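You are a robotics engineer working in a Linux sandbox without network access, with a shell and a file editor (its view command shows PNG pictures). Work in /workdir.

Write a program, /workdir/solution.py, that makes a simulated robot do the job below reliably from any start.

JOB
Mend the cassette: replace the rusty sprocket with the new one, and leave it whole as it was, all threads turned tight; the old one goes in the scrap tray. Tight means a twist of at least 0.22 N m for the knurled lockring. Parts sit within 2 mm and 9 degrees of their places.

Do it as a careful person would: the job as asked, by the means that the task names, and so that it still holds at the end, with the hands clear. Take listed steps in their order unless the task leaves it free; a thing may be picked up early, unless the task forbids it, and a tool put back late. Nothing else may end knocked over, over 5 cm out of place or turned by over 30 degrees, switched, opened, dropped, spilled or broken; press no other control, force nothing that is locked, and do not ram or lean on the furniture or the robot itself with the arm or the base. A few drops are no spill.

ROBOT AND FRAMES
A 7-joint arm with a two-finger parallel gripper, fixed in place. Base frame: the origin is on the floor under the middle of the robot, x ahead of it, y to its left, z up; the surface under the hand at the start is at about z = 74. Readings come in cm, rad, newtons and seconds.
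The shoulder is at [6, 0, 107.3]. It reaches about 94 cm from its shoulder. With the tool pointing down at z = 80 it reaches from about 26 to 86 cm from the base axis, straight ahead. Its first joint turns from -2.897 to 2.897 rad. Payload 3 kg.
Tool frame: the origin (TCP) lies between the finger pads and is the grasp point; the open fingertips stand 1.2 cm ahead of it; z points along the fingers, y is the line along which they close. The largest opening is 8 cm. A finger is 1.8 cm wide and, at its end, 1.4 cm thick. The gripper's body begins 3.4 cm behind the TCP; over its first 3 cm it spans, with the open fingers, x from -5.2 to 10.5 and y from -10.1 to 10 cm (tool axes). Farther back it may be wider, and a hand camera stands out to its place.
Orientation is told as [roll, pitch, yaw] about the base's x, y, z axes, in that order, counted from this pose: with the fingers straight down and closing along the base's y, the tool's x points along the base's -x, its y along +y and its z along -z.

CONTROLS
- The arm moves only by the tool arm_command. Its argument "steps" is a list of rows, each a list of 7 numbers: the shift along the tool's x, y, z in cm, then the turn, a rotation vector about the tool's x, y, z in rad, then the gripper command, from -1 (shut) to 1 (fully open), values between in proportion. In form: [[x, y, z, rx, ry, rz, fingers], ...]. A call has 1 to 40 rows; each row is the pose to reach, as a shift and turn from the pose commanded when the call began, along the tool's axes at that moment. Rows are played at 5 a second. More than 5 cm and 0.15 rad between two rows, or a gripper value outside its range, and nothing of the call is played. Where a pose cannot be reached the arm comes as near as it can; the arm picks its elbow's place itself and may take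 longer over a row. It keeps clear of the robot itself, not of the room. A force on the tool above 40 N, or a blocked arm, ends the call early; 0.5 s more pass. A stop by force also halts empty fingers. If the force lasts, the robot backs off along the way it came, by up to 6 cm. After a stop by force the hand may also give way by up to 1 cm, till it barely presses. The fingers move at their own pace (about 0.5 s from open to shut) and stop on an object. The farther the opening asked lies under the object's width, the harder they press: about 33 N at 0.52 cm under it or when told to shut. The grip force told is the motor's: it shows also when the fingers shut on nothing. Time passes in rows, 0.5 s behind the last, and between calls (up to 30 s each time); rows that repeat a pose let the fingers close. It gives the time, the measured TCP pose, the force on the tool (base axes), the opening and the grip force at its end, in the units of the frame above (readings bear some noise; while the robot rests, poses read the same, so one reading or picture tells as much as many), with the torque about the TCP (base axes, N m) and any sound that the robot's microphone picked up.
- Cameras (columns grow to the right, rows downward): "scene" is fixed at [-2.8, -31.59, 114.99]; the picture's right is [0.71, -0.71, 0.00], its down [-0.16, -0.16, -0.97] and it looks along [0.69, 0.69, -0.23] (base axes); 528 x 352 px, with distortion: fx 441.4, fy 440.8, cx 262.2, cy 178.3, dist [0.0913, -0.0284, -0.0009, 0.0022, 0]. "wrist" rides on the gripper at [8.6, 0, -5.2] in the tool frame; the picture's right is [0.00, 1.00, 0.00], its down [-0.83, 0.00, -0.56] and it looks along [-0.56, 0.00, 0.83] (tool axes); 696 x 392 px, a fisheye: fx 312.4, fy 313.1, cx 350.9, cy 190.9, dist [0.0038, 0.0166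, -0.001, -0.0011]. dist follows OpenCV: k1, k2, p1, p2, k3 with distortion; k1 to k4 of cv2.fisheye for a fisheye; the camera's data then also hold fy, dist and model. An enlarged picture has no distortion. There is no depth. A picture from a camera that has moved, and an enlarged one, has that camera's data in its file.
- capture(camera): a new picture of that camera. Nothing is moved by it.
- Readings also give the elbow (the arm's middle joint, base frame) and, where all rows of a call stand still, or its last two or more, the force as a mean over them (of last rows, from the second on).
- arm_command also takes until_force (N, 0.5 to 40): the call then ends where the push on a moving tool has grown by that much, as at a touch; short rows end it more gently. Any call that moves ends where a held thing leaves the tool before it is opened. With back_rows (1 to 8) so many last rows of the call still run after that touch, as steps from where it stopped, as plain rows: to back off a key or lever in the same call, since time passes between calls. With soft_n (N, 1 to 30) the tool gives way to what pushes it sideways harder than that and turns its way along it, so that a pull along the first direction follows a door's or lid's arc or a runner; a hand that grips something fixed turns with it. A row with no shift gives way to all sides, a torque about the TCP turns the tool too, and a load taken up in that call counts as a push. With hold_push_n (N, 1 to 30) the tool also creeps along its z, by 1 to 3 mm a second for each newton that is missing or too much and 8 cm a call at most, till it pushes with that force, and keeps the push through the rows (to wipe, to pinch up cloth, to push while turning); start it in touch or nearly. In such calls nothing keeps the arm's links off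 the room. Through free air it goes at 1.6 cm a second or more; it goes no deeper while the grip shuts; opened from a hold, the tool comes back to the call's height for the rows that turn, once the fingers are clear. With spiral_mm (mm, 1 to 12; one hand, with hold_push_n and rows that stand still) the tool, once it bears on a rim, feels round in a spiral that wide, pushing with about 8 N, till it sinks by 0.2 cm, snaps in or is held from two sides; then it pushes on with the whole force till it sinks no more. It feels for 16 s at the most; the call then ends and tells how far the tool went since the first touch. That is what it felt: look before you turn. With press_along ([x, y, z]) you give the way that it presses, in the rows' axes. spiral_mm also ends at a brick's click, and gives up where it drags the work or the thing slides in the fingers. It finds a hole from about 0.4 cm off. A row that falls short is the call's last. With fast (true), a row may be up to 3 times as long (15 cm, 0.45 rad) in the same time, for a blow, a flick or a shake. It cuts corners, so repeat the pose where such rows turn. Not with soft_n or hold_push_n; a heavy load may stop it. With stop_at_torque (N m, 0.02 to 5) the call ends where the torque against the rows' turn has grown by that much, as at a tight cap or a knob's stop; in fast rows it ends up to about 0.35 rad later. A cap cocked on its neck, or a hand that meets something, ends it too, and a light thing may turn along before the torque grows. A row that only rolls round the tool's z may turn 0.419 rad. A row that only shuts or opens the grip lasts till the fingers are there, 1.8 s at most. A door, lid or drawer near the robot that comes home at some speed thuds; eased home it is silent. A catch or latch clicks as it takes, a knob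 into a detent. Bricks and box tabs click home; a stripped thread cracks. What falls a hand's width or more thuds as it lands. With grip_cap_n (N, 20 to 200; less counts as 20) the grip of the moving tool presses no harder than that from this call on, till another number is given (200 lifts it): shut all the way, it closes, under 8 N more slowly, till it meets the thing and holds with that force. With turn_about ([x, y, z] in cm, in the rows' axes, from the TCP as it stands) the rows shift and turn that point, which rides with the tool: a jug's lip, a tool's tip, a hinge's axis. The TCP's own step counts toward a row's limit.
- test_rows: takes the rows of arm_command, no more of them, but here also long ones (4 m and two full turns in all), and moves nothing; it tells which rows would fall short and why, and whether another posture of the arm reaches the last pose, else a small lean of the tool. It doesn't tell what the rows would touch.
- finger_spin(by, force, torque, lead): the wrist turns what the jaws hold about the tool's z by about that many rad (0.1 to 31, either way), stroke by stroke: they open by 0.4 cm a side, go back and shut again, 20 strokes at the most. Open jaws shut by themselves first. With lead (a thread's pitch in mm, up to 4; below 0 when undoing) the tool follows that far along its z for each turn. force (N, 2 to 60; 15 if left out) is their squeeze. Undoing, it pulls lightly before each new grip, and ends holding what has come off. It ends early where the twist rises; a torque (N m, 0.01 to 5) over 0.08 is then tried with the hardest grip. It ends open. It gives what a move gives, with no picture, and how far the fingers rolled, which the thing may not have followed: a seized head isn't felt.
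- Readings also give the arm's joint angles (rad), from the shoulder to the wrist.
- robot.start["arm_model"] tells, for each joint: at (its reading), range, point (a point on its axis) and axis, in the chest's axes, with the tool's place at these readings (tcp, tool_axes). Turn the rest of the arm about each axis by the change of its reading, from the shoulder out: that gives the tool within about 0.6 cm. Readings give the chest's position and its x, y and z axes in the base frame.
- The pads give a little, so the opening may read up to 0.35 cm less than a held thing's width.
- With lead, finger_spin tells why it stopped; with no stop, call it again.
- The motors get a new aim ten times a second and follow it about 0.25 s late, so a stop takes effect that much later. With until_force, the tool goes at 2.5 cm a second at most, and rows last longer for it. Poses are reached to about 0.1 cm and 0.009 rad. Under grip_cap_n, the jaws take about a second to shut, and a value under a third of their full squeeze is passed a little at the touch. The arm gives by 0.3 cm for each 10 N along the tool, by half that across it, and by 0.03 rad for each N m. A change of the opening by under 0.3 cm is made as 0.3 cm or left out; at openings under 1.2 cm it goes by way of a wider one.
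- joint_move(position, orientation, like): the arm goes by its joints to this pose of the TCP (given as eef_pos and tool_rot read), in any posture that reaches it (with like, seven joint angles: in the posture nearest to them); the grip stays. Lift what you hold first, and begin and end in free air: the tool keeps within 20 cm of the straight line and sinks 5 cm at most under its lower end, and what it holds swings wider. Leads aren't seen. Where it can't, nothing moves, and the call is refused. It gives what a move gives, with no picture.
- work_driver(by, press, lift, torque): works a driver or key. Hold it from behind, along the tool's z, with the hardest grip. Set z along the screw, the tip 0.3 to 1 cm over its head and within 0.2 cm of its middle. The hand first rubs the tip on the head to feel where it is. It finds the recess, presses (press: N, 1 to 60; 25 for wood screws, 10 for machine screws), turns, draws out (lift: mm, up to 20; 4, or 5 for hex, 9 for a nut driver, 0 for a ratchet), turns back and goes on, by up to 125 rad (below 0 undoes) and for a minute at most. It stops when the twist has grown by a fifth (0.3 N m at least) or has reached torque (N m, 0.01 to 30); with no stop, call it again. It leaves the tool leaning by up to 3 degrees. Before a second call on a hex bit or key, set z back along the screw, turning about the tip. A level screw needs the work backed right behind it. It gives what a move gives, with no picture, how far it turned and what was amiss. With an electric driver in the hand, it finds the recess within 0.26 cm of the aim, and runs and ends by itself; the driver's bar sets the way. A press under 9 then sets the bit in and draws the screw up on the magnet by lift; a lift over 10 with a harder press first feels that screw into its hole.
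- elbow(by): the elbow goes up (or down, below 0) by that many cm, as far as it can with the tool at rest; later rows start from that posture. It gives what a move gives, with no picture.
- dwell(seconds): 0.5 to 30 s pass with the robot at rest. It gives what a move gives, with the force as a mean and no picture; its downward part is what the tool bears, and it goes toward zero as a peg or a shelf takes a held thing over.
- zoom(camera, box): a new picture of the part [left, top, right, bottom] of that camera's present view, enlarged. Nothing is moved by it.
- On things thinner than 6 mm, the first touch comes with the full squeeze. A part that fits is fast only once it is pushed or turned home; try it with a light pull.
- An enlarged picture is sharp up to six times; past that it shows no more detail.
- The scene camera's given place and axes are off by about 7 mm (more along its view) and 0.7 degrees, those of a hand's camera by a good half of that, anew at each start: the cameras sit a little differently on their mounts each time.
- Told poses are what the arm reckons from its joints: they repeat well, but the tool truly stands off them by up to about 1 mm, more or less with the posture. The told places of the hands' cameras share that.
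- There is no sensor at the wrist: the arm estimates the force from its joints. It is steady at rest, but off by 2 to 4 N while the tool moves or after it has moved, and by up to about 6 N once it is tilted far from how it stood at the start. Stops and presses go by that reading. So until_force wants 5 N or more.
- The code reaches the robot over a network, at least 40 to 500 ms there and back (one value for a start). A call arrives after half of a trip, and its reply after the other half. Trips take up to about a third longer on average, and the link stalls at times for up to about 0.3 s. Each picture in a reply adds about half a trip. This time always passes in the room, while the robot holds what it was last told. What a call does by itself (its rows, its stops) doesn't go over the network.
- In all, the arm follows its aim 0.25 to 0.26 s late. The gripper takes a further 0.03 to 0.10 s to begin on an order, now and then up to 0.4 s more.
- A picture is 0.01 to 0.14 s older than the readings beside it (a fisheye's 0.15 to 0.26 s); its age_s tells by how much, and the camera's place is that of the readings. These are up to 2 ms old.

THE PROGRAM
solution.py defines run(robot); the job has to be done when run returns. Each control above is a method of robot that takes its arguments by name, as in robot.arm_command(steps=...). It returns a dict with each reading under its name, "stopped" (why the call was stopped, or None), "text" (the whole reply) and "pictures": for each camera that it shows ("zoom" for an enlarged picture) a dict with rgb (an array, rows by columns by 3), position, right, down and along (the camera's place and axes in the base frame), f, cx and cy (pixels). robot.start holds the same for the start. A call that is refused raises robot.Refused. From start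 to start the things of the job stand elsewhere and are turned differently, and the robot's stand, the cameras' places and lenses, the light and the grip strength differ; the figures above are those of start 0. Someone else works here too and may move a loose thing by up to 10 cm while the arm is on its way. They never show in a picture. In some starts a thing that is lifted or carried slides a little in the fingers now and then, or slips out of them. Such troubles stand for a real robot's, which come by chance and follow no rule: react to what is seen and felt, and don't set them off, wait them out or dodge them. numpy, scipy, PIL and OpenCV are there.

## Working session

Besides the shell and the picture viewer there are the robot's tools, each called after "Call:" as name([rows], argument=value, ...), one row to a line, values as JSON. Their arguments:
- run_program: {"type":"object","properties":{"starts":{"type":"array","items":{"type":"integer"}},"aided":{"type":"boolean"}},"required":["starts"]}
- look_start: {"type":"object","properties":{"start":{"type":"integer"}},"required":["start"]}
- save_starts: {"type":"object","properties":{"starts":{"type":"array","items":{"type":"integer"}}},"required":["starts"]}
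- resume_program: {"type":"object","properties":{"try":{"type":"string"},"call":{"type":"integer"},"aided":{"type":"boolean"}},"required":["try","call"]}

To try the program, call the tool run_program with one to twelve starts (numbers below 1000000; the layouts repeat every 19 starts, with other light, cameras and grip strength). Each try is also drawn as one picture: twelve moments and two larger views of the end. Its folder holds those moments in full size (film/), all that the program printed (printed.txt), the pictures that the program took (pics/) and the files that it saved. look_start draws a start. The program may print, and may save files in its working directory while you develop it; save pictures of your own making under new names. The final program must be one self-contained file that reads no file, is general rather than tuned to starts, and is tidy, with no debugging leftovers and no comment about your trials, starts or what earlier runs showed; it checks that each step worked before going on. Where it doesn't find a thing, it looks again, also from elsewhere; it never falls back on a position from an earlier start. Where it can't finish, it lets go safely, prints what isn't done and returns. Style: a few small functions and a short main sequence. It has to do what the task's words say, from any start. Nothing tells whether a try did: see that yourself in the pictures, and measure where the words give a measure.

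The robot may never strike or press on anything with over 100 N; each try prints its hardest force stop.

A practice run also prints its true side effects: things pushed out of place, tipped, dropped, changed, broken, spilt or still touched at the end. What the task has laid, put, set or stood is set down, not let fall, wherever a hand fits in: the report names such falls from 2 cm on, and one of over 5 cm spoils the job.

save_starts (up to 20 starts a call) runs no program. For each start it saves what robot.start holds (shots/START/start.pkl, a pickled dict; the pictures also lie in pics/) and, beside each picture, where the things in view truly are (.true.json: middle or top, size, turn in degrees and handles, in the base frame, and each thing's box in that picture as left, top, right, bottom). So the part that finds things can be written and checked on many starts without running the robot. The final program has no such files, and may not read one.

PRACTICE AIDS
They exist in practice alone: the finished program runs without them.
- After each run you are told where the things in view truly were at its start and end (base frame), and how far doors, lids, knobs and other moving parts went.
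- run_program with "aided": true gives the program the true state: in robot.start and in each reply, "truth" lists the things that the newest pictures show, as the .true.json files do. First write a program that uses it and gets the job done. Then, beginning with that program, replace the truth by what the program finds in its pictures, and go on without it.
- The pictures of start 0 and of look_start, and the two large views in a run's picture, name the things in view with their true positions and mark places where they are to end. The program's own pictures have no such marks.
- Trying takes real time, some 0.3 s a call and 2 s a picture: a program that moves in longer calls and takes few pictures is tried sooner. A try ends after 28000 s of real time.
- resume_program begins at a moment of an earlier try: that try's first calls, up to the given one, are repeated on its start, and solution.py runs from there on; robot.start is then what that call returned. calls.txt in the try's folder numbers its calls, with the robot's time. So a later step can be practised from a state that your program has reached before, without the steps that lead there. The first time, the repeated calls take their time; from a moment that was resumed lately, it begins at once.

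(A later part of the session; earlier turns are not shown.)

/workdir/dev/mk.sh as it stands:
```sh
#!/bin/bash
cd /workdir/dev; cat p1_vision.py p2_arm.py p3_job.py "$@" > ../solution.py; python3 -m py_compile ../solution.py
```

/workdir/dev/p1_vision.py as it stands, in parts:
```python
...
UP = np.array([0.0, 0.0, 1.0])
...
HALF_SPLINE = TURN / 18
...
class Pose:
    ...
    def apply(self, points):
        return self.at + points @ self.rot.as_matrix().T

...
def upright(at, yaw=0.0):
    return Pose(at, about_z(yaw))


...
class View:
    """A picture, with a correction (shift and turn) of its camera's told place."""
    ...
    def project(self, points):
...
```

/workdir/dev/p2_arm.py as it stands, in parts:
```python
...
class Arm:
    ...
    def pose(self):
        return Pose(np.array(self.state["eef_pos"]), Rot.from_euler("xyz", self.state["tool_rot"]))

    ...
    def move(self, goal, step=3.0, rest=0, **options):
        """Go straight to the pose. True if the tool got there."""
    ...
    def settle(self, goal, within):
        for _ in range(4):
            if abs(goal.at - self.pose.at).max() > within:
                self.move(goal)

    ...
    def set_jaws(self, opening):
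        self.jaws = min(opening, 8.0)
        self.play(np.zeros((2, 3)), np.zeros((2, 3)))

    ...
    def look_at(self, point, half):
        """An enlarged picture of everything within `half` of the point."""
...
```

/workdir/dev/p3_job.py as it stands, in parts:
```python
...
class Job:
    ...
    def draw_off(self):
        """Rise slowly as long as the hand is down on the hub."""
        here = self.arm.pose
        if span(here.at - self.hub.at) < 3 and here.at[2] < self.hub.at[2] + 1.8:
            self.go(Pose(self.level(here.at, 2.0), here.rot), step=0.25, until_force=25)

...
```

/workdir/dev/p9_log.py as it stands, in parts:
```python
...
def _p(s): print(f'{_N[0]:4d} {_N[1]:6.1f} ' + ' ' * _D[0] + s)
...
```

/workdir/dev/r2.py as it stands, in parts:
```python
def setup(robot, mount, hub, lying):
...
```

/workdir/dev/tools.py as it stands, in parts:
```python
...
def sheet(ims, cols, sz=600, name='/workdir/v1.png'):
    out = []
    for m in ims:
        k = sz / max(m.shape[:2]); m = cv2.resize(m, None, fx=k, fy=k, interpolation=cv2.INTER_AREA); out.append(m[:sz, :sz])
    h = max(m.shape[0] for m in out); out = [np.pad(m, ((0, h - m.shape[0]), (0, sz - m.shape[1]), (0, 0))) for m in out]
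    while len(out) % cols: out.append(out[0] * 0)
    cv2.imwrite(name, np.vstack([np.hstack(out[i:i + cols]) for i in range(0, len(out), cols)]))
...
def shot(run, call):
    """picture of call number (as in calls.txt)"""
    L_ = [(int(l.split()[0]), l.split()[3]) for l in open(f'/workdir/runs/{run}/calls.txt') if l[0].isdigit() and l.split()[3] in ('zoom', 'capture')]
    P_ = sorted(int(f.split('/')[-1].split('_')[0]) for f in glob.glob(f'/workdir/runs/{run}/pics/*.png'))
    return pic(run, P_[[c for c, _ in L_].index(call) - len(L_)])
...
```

```bash
cd /workdir/dev; sed -n '/lay_aside 13-/,$p' ../runs/018_start2/log.txt | cut -c1-170 | head -40
```

```text
  76  221.7 lay_aside 13-tooth sprocket
  77  223.4     . 6  [56.97, 22.42, 95.88] [0.005, 0.002, -0.002] F[0.7, 1.5, -2.2] Tz0.0 op5.63 g0.1 
  78  225.4     . 7  [69.65, 21.46, 98.72] [-0.003, 0.0, 0.0] F[-0.7, 1.0, -1.6] Tz-0.04 op5.63 g0.1 
  79  225.4      # twelve tooth sprocket ([57.0, 22.5, 75.6], -101.0, 0)
  79  225.4  see_hub -> <[69.56, 21.48, 91.79] y0.0 t0.0 s0.73>
  79  225.4  grip 13-tooth sprocket <[69.56, 21.48, 90.14] y-89.5 t0.0 s0.00>
  80  226.9      . 2  [69.52, 21.51, 95.88] [0.0, -0.004, 0.188] F[2.0, 1.4, 0.3] Tz0.03 op6.43 g0.0 
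  81  229.2      . 9 {'until_force': 12} [69.56, 21.46, 92.4] [0.003, 0.002, 0.182] F[0.8, -0.1, 0.5] Tz0.07 op6.43 g0.1 
  82  230.8      . 5 {'until_force': 8} [69.56, 21.47, 91.01] [0.003, 0.002, 0.182] F[0.3, 0.1, 0.6] Tz0.04 op6.43 g0.0 
  83  232.8      . 2  [69.53, 21.49, 90.98] [0.003, 0.002, 0.182] F[0.7, -0.4, 0.4] Tz0.06 op5.3 g41.0 
  83  232.8  grip -> <[69.56, 21.48, 90.97] y10.5 t0.0 s0.00>
  84  235.8     . 12 {'until_force': 25} [69.6, 21.49, 93.84] [0.003, 0.002, 0.182] F[0.4, -0.6, -1.9] Tz0.01 op5.3 g40.7 
  84  235.8  park 13-tooth sprocket
  85  237.8      . 7  [57.47, 21.48, 95.71] [-0.004, -0.004, 0.004] F[0.5, 0.9, -1.8] Tz0.07 op5.3 g41.1 
  86  237.8      # fourteen tooth sprocket ([57.5, 21.4, 94.1], -100.0, 0)
  86  237.8      # thirteen tooth sprocket ([57.5, 21.4, 94.5], -100.0, 1)
  87  239.7      . 6  [57.18, 30.48, 95.78] [0.004, 0.0, -0.002] F[0.6, 0.5, -0.8] Tz0.03 op5.3 g41.5 
  88  239.7      # fourteen tooth sprocket ([57.2, 30.5, 94.1], -100.0, 0)
  88  239.7      # thirteen tooth sprocket ([57.2, 30.5, 94.6], -100.0, 0)
  88  239.7   set_down 13-tooth sprocket <[57.16, 30.28, 75.44] y0.0 t0.0 s0.00>
  89  248.3       . 39 {'until_force': 12} [57.1, 30.23, 77.45] [-0.002, 0.005, -0.002] F[0.1, 0.7, -0.5] Tz-0.07 op5.3 g40.2 
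  90  249.7       . 16 {'until_force': 5} [57.12, 30.25, 77.26] [-0.002, 0.005, -0.002] F[0.2, 1.2, -0.1] Tz-0.09 op5.3 g41.3 stopped in row 4: the force on the tool chan
  91  250.7       . 2  [57.12, 30.26, 77.26] [-0.002, 0.005, -0.002] F[0.3, 1.2, 0.1] Tz-0.09 op6.02 g0.0 
  92  251.9       . 3  [57.16, 30.27, 80.25] [-0.002, 0.005, -0.002] F[-0.5, 1.2, -3.0] Tz0.05 op6.02 g0.0 
  92  251.9 lay_aside 14-tooth sprocket
  93  253.7     . 6  [57.11, 30.33, 95.86] [-0.002, 0.005, -0.002] F[0.0, 0.0, -0.7] Tz0.0 op6.02 g0.1 
  94  255.9     . 8  [69.62, 21.47, 98.78] [-0.002, -0.005, 0.0] F[-0.3, 0.4, -0.2] Tz0.01 op6.02 g0.0 
  95  255.9      # fourteen tooth sprocket ([57.2, 30.2, 75.6], -100.0, 0)
  95  255.9      # thirteen tooth sprocket ([57.2, 30.2, 76.1], -100.0, 0)
  95  255.9  see_hub -> <[69.6, 21.45, 91.79] y0.1 t0.0 s0.77>
  95  255.9  grip 14-tooth sprocket <[69.6, 21.45, 89.66] y-89.5 t0.0 s0.00>
  96  257.4      . 2  [69.63, 21.45, 95.74] [0.003, 0.004, 0.188] F[-0.2, 0.7, 0.3] Tz0.1 op6.82 g0.1 
  97  259.9      . 10 {'until_force': 12} [69.57, 21.5, 92.07] [-0.002, 0.0, 0.181] F[-0.3, 0.8, 0.0] Tz0.17 op6.82 g0.0 
  98  261.7      . 6 {'until_force': 8} [69.59, 21.42, 90.48] [-0.002, 0.0, 0.181] F[-0.5, 0.7, 1.6] Tz0.16 op6.82 g0.2 
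  99  263.3      . 2  [69.59, 21.48, 90.5] [0.0, 0.0, 0.181] F[-2.8, 1.9, 1.8] Tz0.16 op3.49 g40.4 
 100  264.5      . 2  [69.65, 21.41, 90.5] [0.0, 0.0, 0.181] F[-0.7, 1.2, 1.2] Tz0.15 op6.39 g0.0 
 101  265.9      . 4  [69.65, 21.39, 93.52] [0.0, 0.0, 0.181] F[0.8, 0.9, -1.0] Tz0.01 op6.39 g0.0 
 101  265.9   !! Retry in grip: the fingers missed the 14-tooth sprocket
lay_aside, 14-tooth sprocket: the fingers missed the 14-tooth sprocket
 101  265.9 empty_hand 14-tooth sprocket
```

```bash
cd /workdir/dev; ls ../runs/018_start2/ ../runs/018_start2/film; cat > t7.py <<'E'
from tools import *
ims=[shot('018_start2',86)['rgb'][...,::-1], shot('018_start0',82)['rgb'][...,::-1], shot('018_start2',95)['rgb'][...,::-1], shot('018_start2',79)['rgb'][...,::-1]]
sheet(ims,2,700)
E
python3 t7.py; grep -n "^ *8[3-9]" ../runs/018_start2/calls.txt | cut -c1-200
```

```text
../runs/018_start2/:
calls.txt
film
film.png
log.txt
pics
printed.txt
solution.py

../runs/018_start2/film:
00_0s.png
01_13s.png
02_31s.png
03_85s.png
04_141s.png
05_172s.png
06_197s.png
07_233s.png
08_262s.png
09_291s.png
10_342s.png
11_374s.png
83:83 232.8 s arm_command
84:84 235.8 s arm_command
85:85 237.8 s arm_command
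86:86 237.8 s capture
87:87 239.7 s arm_command
88:88 239.8 s capture
89:89 248.3 s arm_command
```

View /workdir/v1.png

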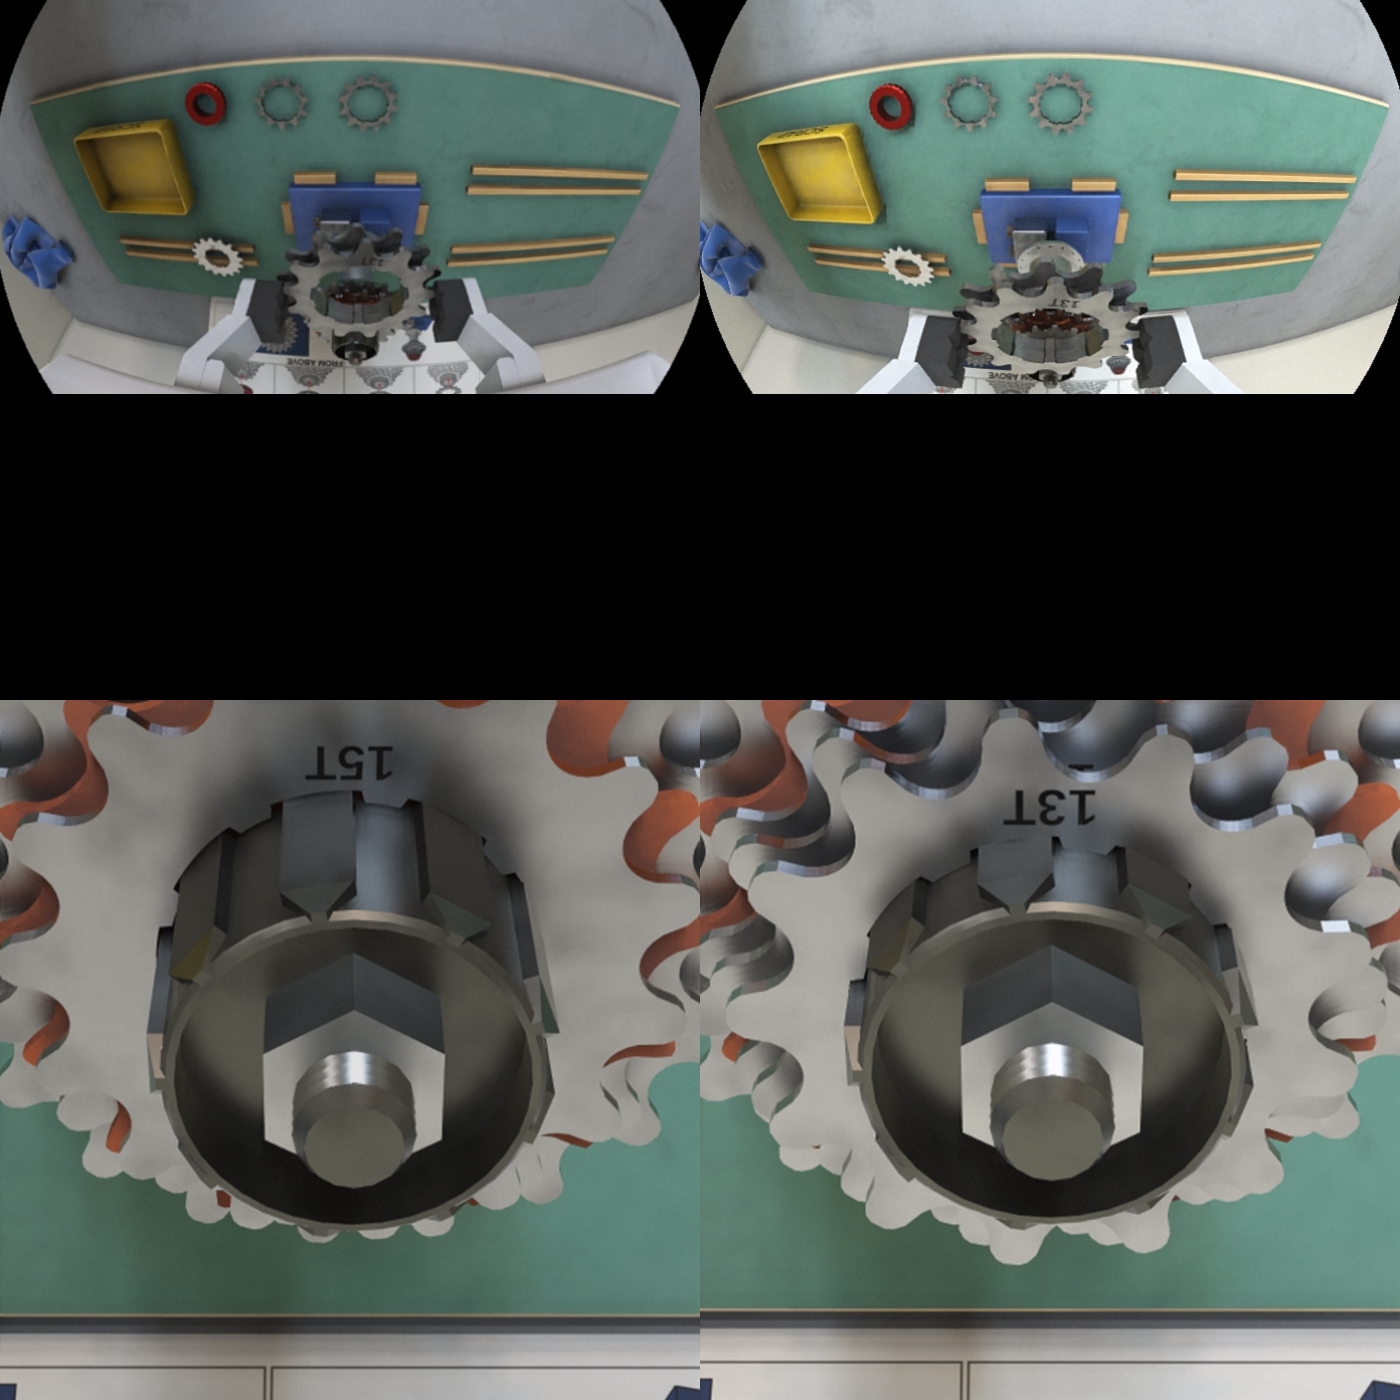

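View /workdir/runs/018_start2/film.png

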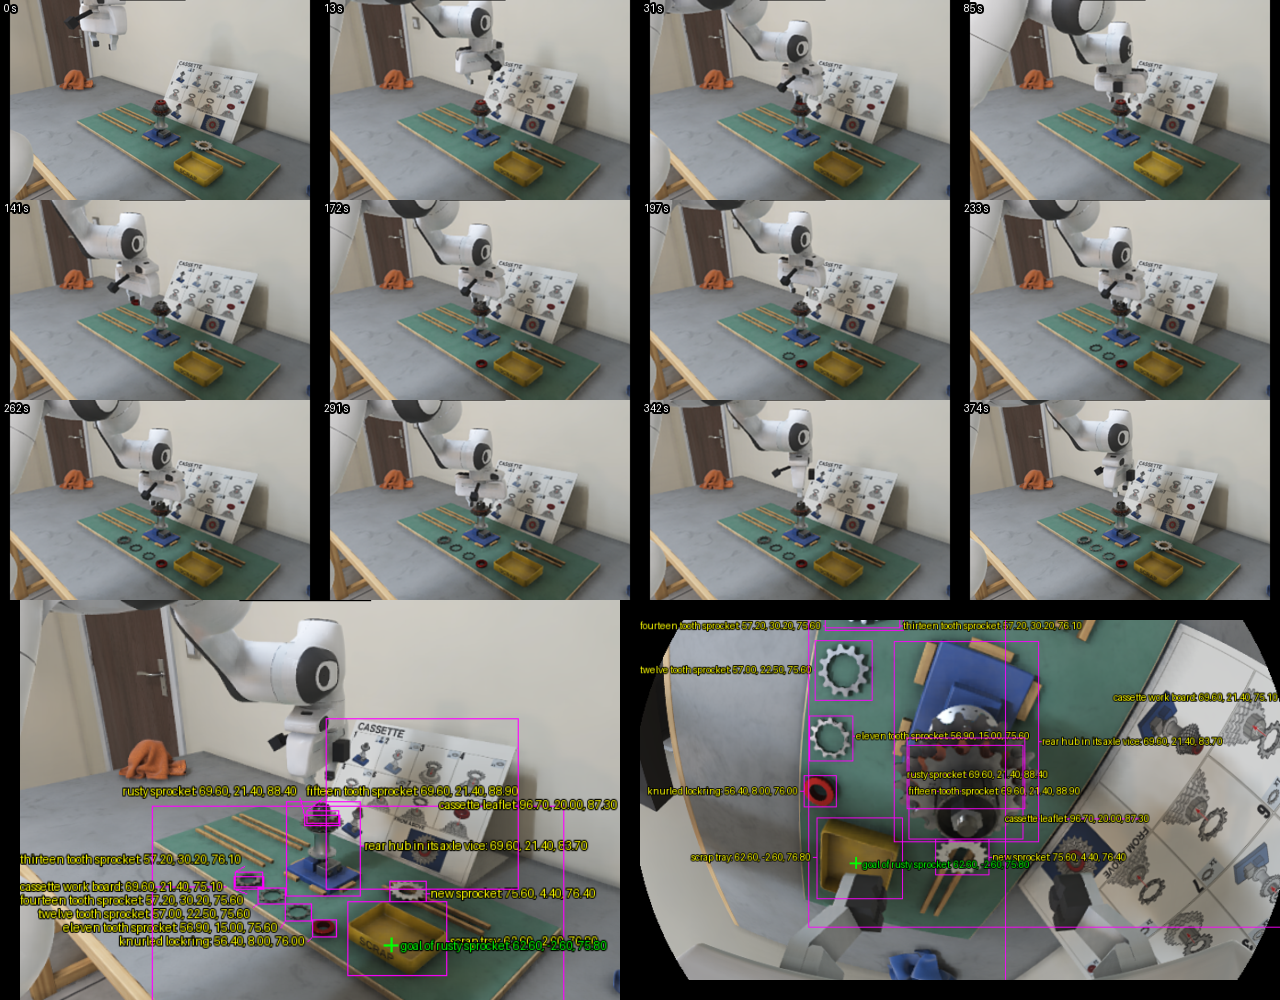

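```bash
cd /workdir/dev; grep mount_from ../runs/018_start2/log.txt | tail -1; cat > r3.py <<'E'


def tr(robot, *words):
    return [(t['name'][:8], t['centre'], t.get('tilt')) for t in robot.capture(camera='wrist')['truth'] if any(w in t['name'] for w in words) and 'centre' in t]


def run(robot):
    job = setup(robot, np.zeros(6), [69.56, 21.48, 91.79], [])
    arm = job.arm
    h = arm.pose + UP * 0.22
    arm.settle(h, 0.04)
    arm.set_jaws(0)
    print(arm.pose.at, arm.state['opening'])
    robot.zoom(camera='scene', box=[230, 140, 330, 206])
    job.draw_off()
    print(tr(robot, 'thirteen', 'fourteen'))
    robot.zoom(camera='scene', box=[230, 130, 330, 196])
    arm.look_at(arm.pose.at - UP, 4)
    for i in range(4):
        o = robot.dwell(seconds=10)
        print(o['time_s'], tr(robot, 'fourteen'))
E
./mk.sh r2.py r3.py p9_log.py
```

```text
  22   32.7  mount_from -> ([-0.24687, -0.1143, -0.75101, -0.00725, 0.00167, 9e-05], [69.553, 21.464, 91.79], 0.011)
```

Call:
resume_program(try="018_start2", call=82, aided=true)

```text
start 2: the program ran to its end; ended at 282 s after 18 calls; force stops 0; side effects: none; picture: runs/019_start2/film.png
truly, at the start (base frame, cm): new sprocket middle [75.6, 4.4, 76.4], turned -90.0 degrees; fifteen tooth sprocket middle [69.6, 21.4, 88.9], turned -90.0 degrees; fourteen tooth sprocket middle [69.6, 21.4, 89.4], turned -90.0 degrees; thirteen tooth sprocket middle [69.6, 21.4, 89.8], turned -90.0 degrees; twelve tooth sprocket middle [69.6, 21.4, 90.3], turned -90.0 degrees; eleven tooth sprocket middle [69.6, 21.4, 90.8], turned -90.0 degrees; knurled lockring middle [69.6, 21.4, 91.2], turned -90.0 degrees; rusty sprocket middle [69.6, 21.4, 88.4], turned -90.0 degrees; scrap tray top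 [62.6, -2.6, 75.8], turned 90.0 degrees; rear hub in its axle vice middle [69.6, 21.4, 83.7], turned -90.0 degrees
truly, at the end (base frame, cm): new sprocket middle [75.6, 4.4, 76.4], turned -90.0 degrees; fifteen tooth sprocket middle [69.5, 21.5, 88.9], turned -87.0 degrees; fourteen tooth sprocket middle [69.5, 21.5, 89.4], turned -87.0 degrees; thirteen tooth sprocket middle [69.5, 21.5, 89.9], turned -88.0 degrees; twelve tooth sprocket middle [57.0, 22.5, 75.6], turned -101.0 degrees; eleven tooth sprocket middle [56.9, 15.0, 75.6], turned -100.0 degrees; knurled lockring middle [56.4, 8.0, 76.0], turned 98.0 degrees; rusty sprocket middle [69.5, 21.5, 88.4], turned -87.0 degrees; scrap tray top [62.6, -2.6, 75.8], turned 90.0 degrees; rear hub in its axle vice middle [69.5, 21.5, 83.7], turned -90.0 degrees; cassette work board middle [69.6, 21.4, 75.1], turned -90.0 degrees; cassette leaflet middle [96.7, 20.0, 87.3], turned -90.0 degrees; scrap tray middle [62.6, -2.6, 76.8], turned -90.0 degrees
[69.49 21.88 91.43] 4.32
[('fourteen', [69.5, 21.5, 89.4], 0), ('thirteen', [69.5, 21.5, 89.9], 0)]
249.9 [('fourteen', [69.5, 21.5, 89.4], 0)]
260.6 [('fourteen', [69.5, 21.5, 89.4], 0)]
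271.4 [('fourteen', [69.5, 21.5, 89.4], 0)]
282.1 [('fourteen', [69.5, 21.5, 89.4], 0)]
 [18, 282.1]
```

```bash
cd /workdir/dev; cut -c1-200 ../runs/019_start2/log.txt | head -30
```

```text
   1  232.1    . dwell {'seconds': 0.5} [69.56, 21.45, 91.02] [0.004, 0.002, 0.181] F[0.3, 0.0, 0.7] Tz0.03 op6.43 g0.0 
   2  232.1    # new sprocket ([75.6, 4.4, 76.4], -90.0, 0)
   2  232.1    # fifteen tooth sprocket ([69.6, 21.4, 88.9], -90.0, 0)
   2  232.1    # fourteen tooth sprocket ([69.6, 21.4, 89.4], -90.0, 0)
   2  232.1    # thirteen tooth sprocket ([69.6, 21.4, 89.9], -90.0, 0)
   2  232.1    # twelve tooth sprocket ([57.0, 22.5, 75.6], -101.0, 0)
   2  232.1    # eleven tooth sprocket ([56.9, 15.0, 75.6], -100.0, 0)
   2  232.1    # knurled lockring ([56.4, 8.0, 76.0], 98.0, 0)
   2  232.1    # rusty sprocket ([69.6, 21.4, 88.4], -90.0, 0)
   2  232.1    # rear hub in its axle vice ([69.6, 21.4, 83.7], -90.0, 0)
   2  232.1    # cassette leaflet ([96.7, 20.0, 87.3], -90.0, 0)
   2  232.1    # scrap tray ([62.6, -2.6, 76.8], -90.0, 0)
   3  233.6    . 1  [69.5, 21.51, 91.15] [0.004, 0.002, 0.181] F[-0.2, 0.6, -0.8] Tz0.01 op8.01 g0.1 
   4  234.4    . 1  [69.6, 21.41, 91.26] [0.004, 0.002, 0.181] F[-0.6, 0.8, -1.2] Tz-0.02 op8.01 g0.0 
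   5  236.2    . 2  [69.49, 21.88, 91.43] [0.0, -0.002, 0.187] F[-0.4, 0.0, -1.3] Tz-0.04 op4.32 g40.8 stopped in row 2: the held thing left the tool
[69.49 21.88 91.43] 4.32
   6  236.2    # thirteen tooth sprocket ([69.6, 21.4, 90.1], -89.0, 6)
   7  238.9    . 10 {'until_force': 25} [69.52, 21.88, 93.81] [0.002, -0.002, 0.187] F[0.8, 0.7, -2.6] Tz-0.02 op0.0 g28.1 
   8  238.9    # fifteen tooth sprocket ([69.5, 21.5, 88.9], -87.0, 0)
   8  238.9    # fourteen tooth sprocket ([69.5, 21.5, 89.4], -87.0, 0)
   8  238.9    # thirteen tooth sprocket ([69.5, 21.5, 89.9], -88.0, 0)
   8  238.9    # rusty sprocket ([69.5, 21.5, 88.4], -87.0, 0)
[('fourteen', [69.5, 21.5, 89.4], 0), ('thirteen', [69.5, 21.5, 89.9], 0)]
  11  249.9    . dwell {'seconds': 10} [69.51, 21.87, 93.78] [0.002, 0.0, 0.187] F[0.7, 0.7, -2.5] Tz-0.01 op0.0 g28.4 
249.9 [('fourteen', [69.5, 21.5, 89.4], 0)]
  13  260.6    . dwell {'seconds': 10} [69.51, 21.87, 93.78] [0.002, 0.0, 0.187] F[0.8, 0.6, -2.5] Tz-0.02 op0.0 g28.7 
260.6 [('fourteen', [69.5, 21.5, 89.4], 0)]
  15  271.4    . dwell {'seconds': 10} [69.51, 21.87, 93.78] [0.002, 0.0, 0.187] F[0.7, 0.6, -2.5] Tz-0.02 op0.0 g28.5 
271.4 [('fourteen', [69.5, 21.5, 89.4], 0)]
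  17  282.1    . dwell {'seconds': 10} [69.51, 21.87, 93.78] [0.002, 0.0, 0.187] F[0.8, 0.5, -2.3] Tz-0.01 op0.0 g28.8 
```

```bash
cd /workdir/dev; cat > r3.py <<'E'


def tr(robot, *words):
    return [(t['name'][:8], t['centre'], t.get('tilt')) for t in robot.capture(camera='wrist')['truth'] if any(w in t['name'] for w in words) and 'centre' in t]


def run(robot):
    job = setup(robot, [-0.24687, -0.1143, -0.75101, -0.00725, 0.00167, 9e-05], [69.56, 21.48, 91.79], [])
    arm = job.arm; arm.jaws = 0
    for s in (1, -1): arm.look_at(arm.pose.apply(np.array([0.3, s * 2.8, -1.1])), 1.3)
    sc = robot.capture(camera='scene')['pictures']['scene']
    uv = View(sc).project(arm.pose.at - UP)
    robot.zoom(camera='scene', box=[int(uv[0] - 36), int(uv[1] - 24), int(uv[0] + 36), int(uv[1] + 24)])
    for i in range(6):
        o = robot.dwell(seconds=10)
        print(o['time_s'], tr(robot, 'fourteen'))
E
./mk.sh r2.py r3.py p9_log.py
```

```text
(no output)
```

Call:
resume_program(try="018_start2", call=84, aided=true)

```text
start 2: the program ran to its end; ended at 302 s after 18 calls; force stops 0; side effects: sprocket is still touched; picture: runs/020_start2/film.png
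truly, at the start (base frame, cm): new sprocket middle [75.6, 4.4, 76.4], turned -90.0 degrees; fifteen tooth sprocket middle [69.6, 21.4, 88.9], turned -90.0 degrees; fourteen tooth sprocket middle [69.6, 21.4, 89.4], turned -90.0 degrees; thirteen tooth sprocket middle [69.6, 21.4, 89.8], turned -90.0 degrees; twelve tooth sprocket middle [69.6, 21.4, 90.3], turned -90.0 degrees; eleven tooth sprocket middle [69.6, 21.4, 90.8], turned -90.0 degrees; knurled lockring middle [69.6, 21.4, 91.2], turned -90.0 degrees; rusty sprocket middle [69.6, 21.4, 88.4], turned -90.0 degrees; scrap tray top [62.6, -2.6, 75.8], turned 90.0 degrees; rear hub in its axle vice middle [69.6, 21.4, 83.7], turned -90.0 degrees
truly, at the end (base frame, cm): new sprocket middle [75.6, 4.4, 76.4], turned -90.0 degrees; fifteen tooth sprocket middle [69.6, 21.4, 88.9], turned -90.0 degrees; fourteen tooth sprocket middle [69.8, 21.5, 90.8], turned -90.0 degrees; thirteen tooth sprocket middle [69.6, 21.4, 92.7], turned -90.0 degrees; twelve tooth sprocket middle [57.0, 22.5, 75.6], turned -101.0 degrees; eleven tooth sprocket middle [56.9, 15.0, 75.6], turned -100.0 degrees; knurled lockring middle [56.4, 8.0, 76.0], turned 98.0 degrees; rusty sprocket middle [69.6, 21.4, 88.4], turned -90.0 degrees; scrap tray top [62.6, -2.6, 75.8], turned 90.0 degrees; rear hub in its axle vice middle [69.6, 21.4, 83.7], turned -90.0 degrees; cassette work board middle [69.6, 21.4, 75.1], turned -90.0 degrees; cassette leaflet middle [96.7, 20.0, 87.3], turned -90.0 degrees; scrap tray middle [62.6, -2.6, 76.8], turned -90.0 degrees
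248.2 [('fourteen', [69.6, 21.4, 92.2], 0)]
258.9 [('fourteen', [69.8, 21.5, 90.8], 26)]
269.6 [('fourteen', [69.8, 21.5, 90.8], 26)]
280.4 [('fourteen', [69.8, 21.5, 90.8], 26)]
291.1 [('fourteen', [69.8, 21.5, 90.8], 26)]
301.8 [('fourteen', [69.8, 21.5, 90.8], 26)]
 [18, 301.8]
```

```bash
cd /workdir/dev; ls ../runs/020_start2/pics/*zoom.png | tail -3; python3 - <<'E'
from tools import *
fs=sorted(glob.glob('/workdir/runs/020_start2/pics/*zoom.png'))[-3:]
sheet([np.clip(cv2.imread(f)*1.5,0,255).astype(np.uint8) for f in fs],3,600)
E
```

```text
../runs/020_start2/pics/105_zoom.png
../runs/020_start2/pics/106_zoom.png
../runs/020_start2/pics/108_zoom.png
```

View /workdir/v1.png

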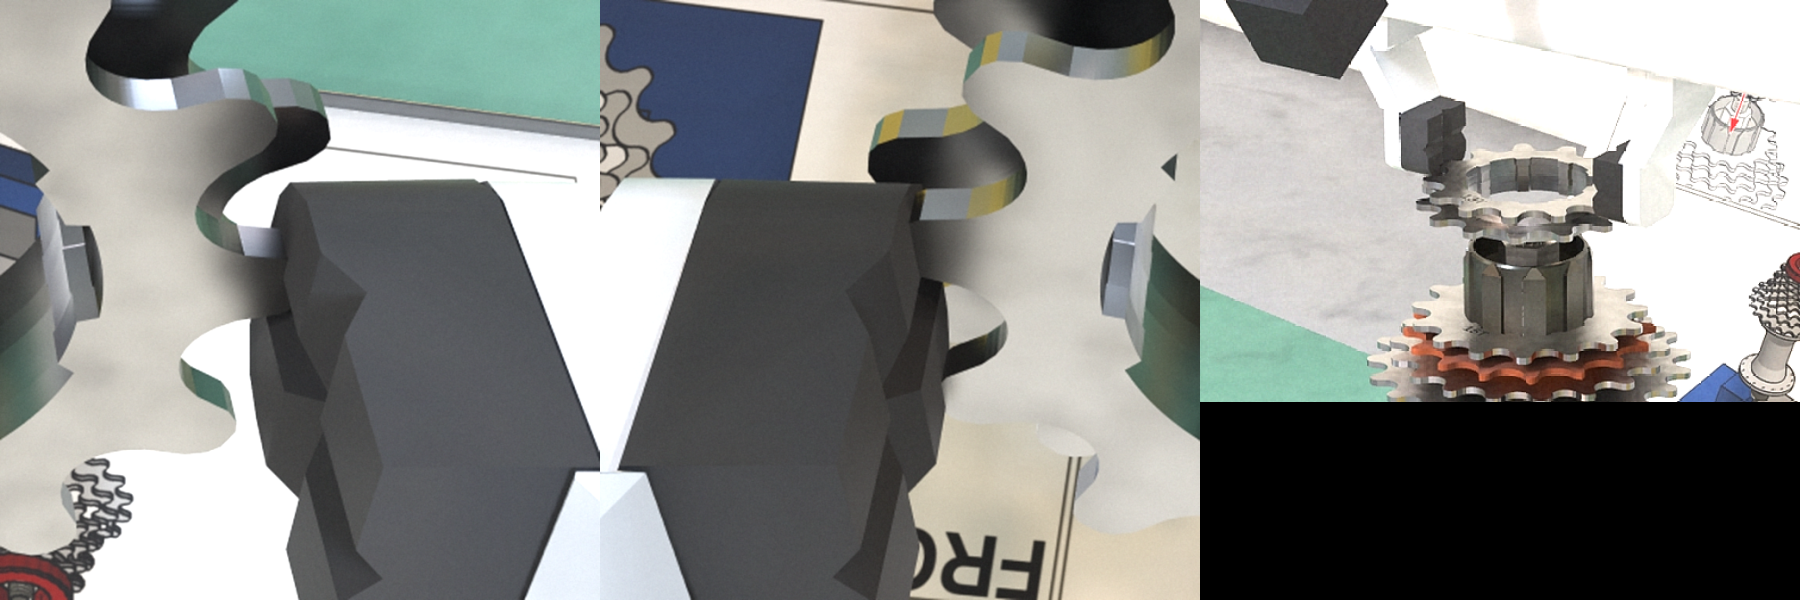

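```bash
cd /workdir/dev; cat > r3.py <<'E'


def tr(robot, *words):
    return [(t['name'][:8], t['centre'], t.get('tilt')) for t in robot.capture(camera='wrist')['truth'] if any(w in t['name'] for w in words) and 'centre' in t]


def run(robot):
    job = setup(robot, [-0.24687, -0.1143, -0.75101, -0.00725, 0.00167, 9e-05], [69.56, 21.48, 91.79], [])
    arm = job.arm
    h = upright(np.array([69.56, 21.47, 91.1]), 0.182 - 3 * HALF_SPLINE)
    arm.move(h); arm.settle(h, 0.04)
    arm.set_jaws(0)
    print(arm.pose.at, arm.state['opening'], arm.state['time_s'])
    arm.move(arm.pose + UP * 1.2, step=0.25)
    print(arm.state['wrist_force'], tr(robot, 'thirteen', 'fourteen'))
    z0 = tr(robot, 'fourteen')[0][1][2]
    for i in range(14):
        o = robot.dwell(seconds=2)
        t = tr(robot, 'fourteen')
        if abs(t[0][1][2] - z0) > 0.15: print(o['time_s'], t, o['text'][-100:]); break
E
./mk.sh r2.py r3.py p9_log.py
```

```text
(no output)
```

Call:
resume_program(try="018_start2", call=82, aided=true)

```text
start 2: the program ran to its end; ended at 278 s after 37 calls; force stops 0; side effects: sprocket is still touched; picture: runs/021_start2/film.png
truly, at the start (base frame, cm): new sprocket middle [75.6, 4.4, 76.4], turned -90.0 degrees; fifteen tooth sprocket middle [69.6, 21.4, 88.9], turned -90.0 degrees; fourteen tooth sprocket middle [69.6, 21.4, 89.4], turned -90.0 degrees; thirteen tooth sprocket middle [69.6, 21.4, 89.8], turned -90.0 degrees; twelve tooth sprocket middle [69.6, 21.4, 90.3], turned -90.0 degrees; eleven tooth sprocket middle [69.6, 21.4, 90.8], turned -90.0 degrees; knurled lockring middle [69.6, 21.4, 91.2], turned -90.0 degrees; rusty sprocket middle [69.6, 21.4, 88.4], turned -90.0 degrees; scrap tray top [62.6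, -2.6, 75.8], turned 90.0 degrees; rear hub in its axle vice middle [69.6, 21.4, 83.7], turned -90.0 degrees
truly, at the end (base frame, cm): new sprocket middle [75.6, 4.4, 76.4], turned -90.0 degrees; fifteen tooth sprocket middle [69.6, 21.4, 88.9], turned -90.0 degrees; fourteen tooth sprocket middle [69.6, 21.4, 89.4], turned -90.0 degrees; thirteen tooth sprocket middle [69.6, 21.4, 91.0], turned -90.0 degrees; twelve tooth sprocket middle [57.0, 22.5, 75.6], turned -101.0 degrees; eleven tooth sprocket middle [56.9, 15.0, 75.6], turned -100.0 degrees; knurled lockring middle [56.4, 8.0, 76.0], turned 98.0 degrees; rusty sprocket middle [69.6, 21.4, 88.4], turned -90.0 degrees; scrap tray top [62.6, -2.6, 75.8], turned 90.0 degrees; rear hub in its axle vice middle [69.6, 21.4, 83.7], turned -90.0 degrees; cassette work board middle [69.6, 21.4, 75.1], turned -90.0 degrees; cassette leaflet middle [96.7, 20.0, 87.3], turned -90.0 degrees; scrap tray middle [62.6, -2.6, 76.8], turned -90.0 degrees
[69.57 21.49 91.1 ] 5.3 237.9
[0.4, 0.6, -2.1] [('fourteen', [69.6, 21.4, 89.4], 0), ('thirteen', [69.6, 21.4, 91.1], 0)]
 [37, 277.8]
```

```bash
cd /workdir/dev; cat > r3.py <<'E'


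def tr(robot, *words):
    T = robot.capture(camera='wrist')['truth']
    return [next(((t['centre'][2], t.get('tilt')) for t in T if w in t['name'] and 'centre' in t), None) for w in words]


def run(robot):
    job = setup(robot, [-0.24687, -0.1143, -0.75101, -0.00725, 0.00167, 9e-05], [69.56, 21.48, 91.79], [])
    arm = job.arm
    arm.jaws = 6.4
    for k, zs in ((0, (91.1, 91.05, 91.0, 90.95, 90.9, 90.85, 90.8, 91.15)), (-3, (91.0, 90.95, 90.9, 90.85)), (-1, (91.0, 90.95, 90.9, 90.85, 91.15, 91.2))):
        for z in zs:
            h = upright(np.array([69.56, 21.47, z]), 0.182 + k * HALF_SPLINE)
            arm.move(h); arm.settle(h, 0.025)
            arm.set_jaws(0)
            a = arm.pose.at[2], arm.state['opening'], arm.state['wrist_force'][2]
            arm.move(arm.pose + UP * 0.8, step=0.25)
            _p(f"RES {k} {a} up {arm.pose.at[2] - a[0]:.2f} {arm.state['opening']} {tr(robot, 'thirteen', 'fourteen')}")
            arm.move(h + UP * 0.05, step=0.25)
            arm.set_jaws(6.4)
E
./mk.sh r2.py r3.py p9_log.py; grep -h -A4 "press_home\|touch ->" ../runs/018_start5/log.txt | grep "touch ->"; grep see_hub ../runs/018_start5/log.txt | tail -1
```

```text
  22   39.4  touch -> 91.75
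 163  442.4  touch -> 88.71
 187  491.0  touch -> 89.12
 205  532.2  touch -> 89.61
 227  575.3  touch -> 90.09
 247  614.3  touch -> 90.56
 268  655.0  touch -> 91.03
 291  785.2  touch -> 91.74
 277  675.6  see_hub -> <[64.54, 31.43, 91.75] y0.1 t0.0 s0.62>
```

Call:
resume_program(try="018_start2", call=82, aided=true)

```text
start 2: the program ran to its end; ended at 387 s after 159 calls; force stops 0; side effects: none; picture: runs/022_start2/film.png
truly, at the start (base frame, cm): new sprocket middle [75.6, 4.4, 76.4], turned -90.0 degrees; fifteen tooth sprocket middle [69.6, 21.4, 88.9], turned -90.0 degrees; fourteen tooth sprocket middle [69.6, 21.4, 89.4], turned -90.0 degrees; thirteen tooth sprocket middle [69.6, 21.4, 89.8], turned -90.0 degrees; twelve tooth sprocket middle [69.6, 21.4, 90.3], turned -90.0 degrees; eleven tooth sprocket middle [69.6, 21.4, 90.8], turned -90.0 degrees; knurled lockring middle [69.6, 21.4, 91.2], turned -90.0 degrees; rusty sprocket middle [69.6, 21.4, 88.4], turned -90.0 degrees; scrap tray top [62.6, -2.6, 75.8], turned 90.0 degrees; rear hub in its axle vice middle [69.6, 21.4, 83.7], turned -90.0 degrees
truly, at the end (base frame, cm): new sprocket middle [75.6, 4.4, 76.4], turned -90.0 degrees; fifteen tooth sprocket middle [69.6, 21.4, 88.9], turned -90.0 degrees; fourteen tooth sprocket middle [69.6, 21.4, 89.4], turned -90.0 degrees; thirteen tooth sprocket middle [69.6, 21.4, 89.9], turned -90.0 degrees; twelve tooth sprocket middle [57.0, 22.5, 75.6], turned -101.0 degrees; eleven tooth sprocket middle [56.9, 15.0, 75.6], turned -100.0 degrees; knurled lockring middle [56.4, 8.0, 76.0], turned 98.0 degrees; rusty sprocket middle [69.6, 21.4, 88.4], turned -90.0 degrees; scrap tray top [62.6, -2.6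, 75.8], turned 90.0 degrees; rear hub in its axle vice middle [69.6, 21.4, 83.7], turned -90.0 degrees; cassette work board middle [69.6, 21.4, 75.1], turned -90.0 degrees; cassette leaflet middle [96.7, 20.0, 87.3], turned -90.0 degrees; scrap tray middle [62.6, -2.6, 76.8], turned -90.0 degrees
 [159, 386.6]
```

```bash
cd /workdir/dev; grep RES ../runs/022_start2/log.txt | sed 's/np.float64//'
```

```text
  10  238.9 RES 0 ((91.14), 5.3, -1.3) up 0.84 5.3 [(90.7, 0), (89.4, 0)]
  20  248.2 RES 0 ((91.02), 5.32, -0.8) up 0.88 5.32 [(90.7, 0), (89.4, 0)]
  26  254.8 RES 0 ((90.99), 5.3, -0.7) up 0.83 5.3 [(90.6, 0), (90.1, 0)]
  36  264.6 RES 0 ((90.97), 5.32, -0.5) up 0.79 5.32 [(90.6, 0), (90.2, 0)]
  46  273.9 RES 0 ((90.85), 5.32, -1.6) up 0.80 5.32 [(90.6, 0), (89.4, 0)]
  53  281.2 RES 0 ((90.85), 5.32, -1.1) up 0.79 5.32 [(90.6, 1), (89.4, 0)]
  62  289.3 RES 0 ((90.91), 5.46, 1.1) up 0.02 5.42 [(90.0, 3), (89.5, 4)]
  72  299.3 RES 0 ((91.09), 5.3, 0.0) up 0.82 5.3 [(90.7, 0), (89.4, 0)]
  79  307.9 RES -3 ((91.0), 5.32, -1.0) up 0.80 5.32 [(90.6, 0), (89.4, 0)]
  86  314.9 RES -3 ((90.94), 5.32, -0.9) up 0.75 5.32 [(90.6, 0), (89.4, 0)]
  96  324.1 RES -3 ((90.92), 5.32, -1.8) up 0.78 5.32 [(90.6, 0), (90.1, 0)]
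 105  332.7 RES -3 ((90.84), 5.32, 2.0) up 0.73 5.32 [(90.5, 0), (89.4, 0)]
 115  343.2 RES -1 ((90.96), 5.32, 0.3) up 0.78 5.32 [(90.6, 0), (89.4, 0)]
 125  352.8 RES -1 ((90.88), 5.32, 0.2) up 0.81 5.32 [(90.6, 0), (90.1, 0)]
 135  362.0 RES -1 ((90.89), 5.32, -1.1) up 0.77 5.32 [(90.6, 0), (90.1, 0)]
 141  367.9 RES -1 ((90.85), 5.32, -0.8) up 0.86 5.32 [(90.7, 0), (89.4, 0)]
 151  377.2 RES -1 ((91.13), 5.3, -0.9) up 0.85 5.3 [(90.7, 0), (90.2, 0)]
 157  383.8 RES -1 ((91.18), 5.3, -1.7) up 0.80 5.3 [(90.7, 0), (89.4, 0)]
```

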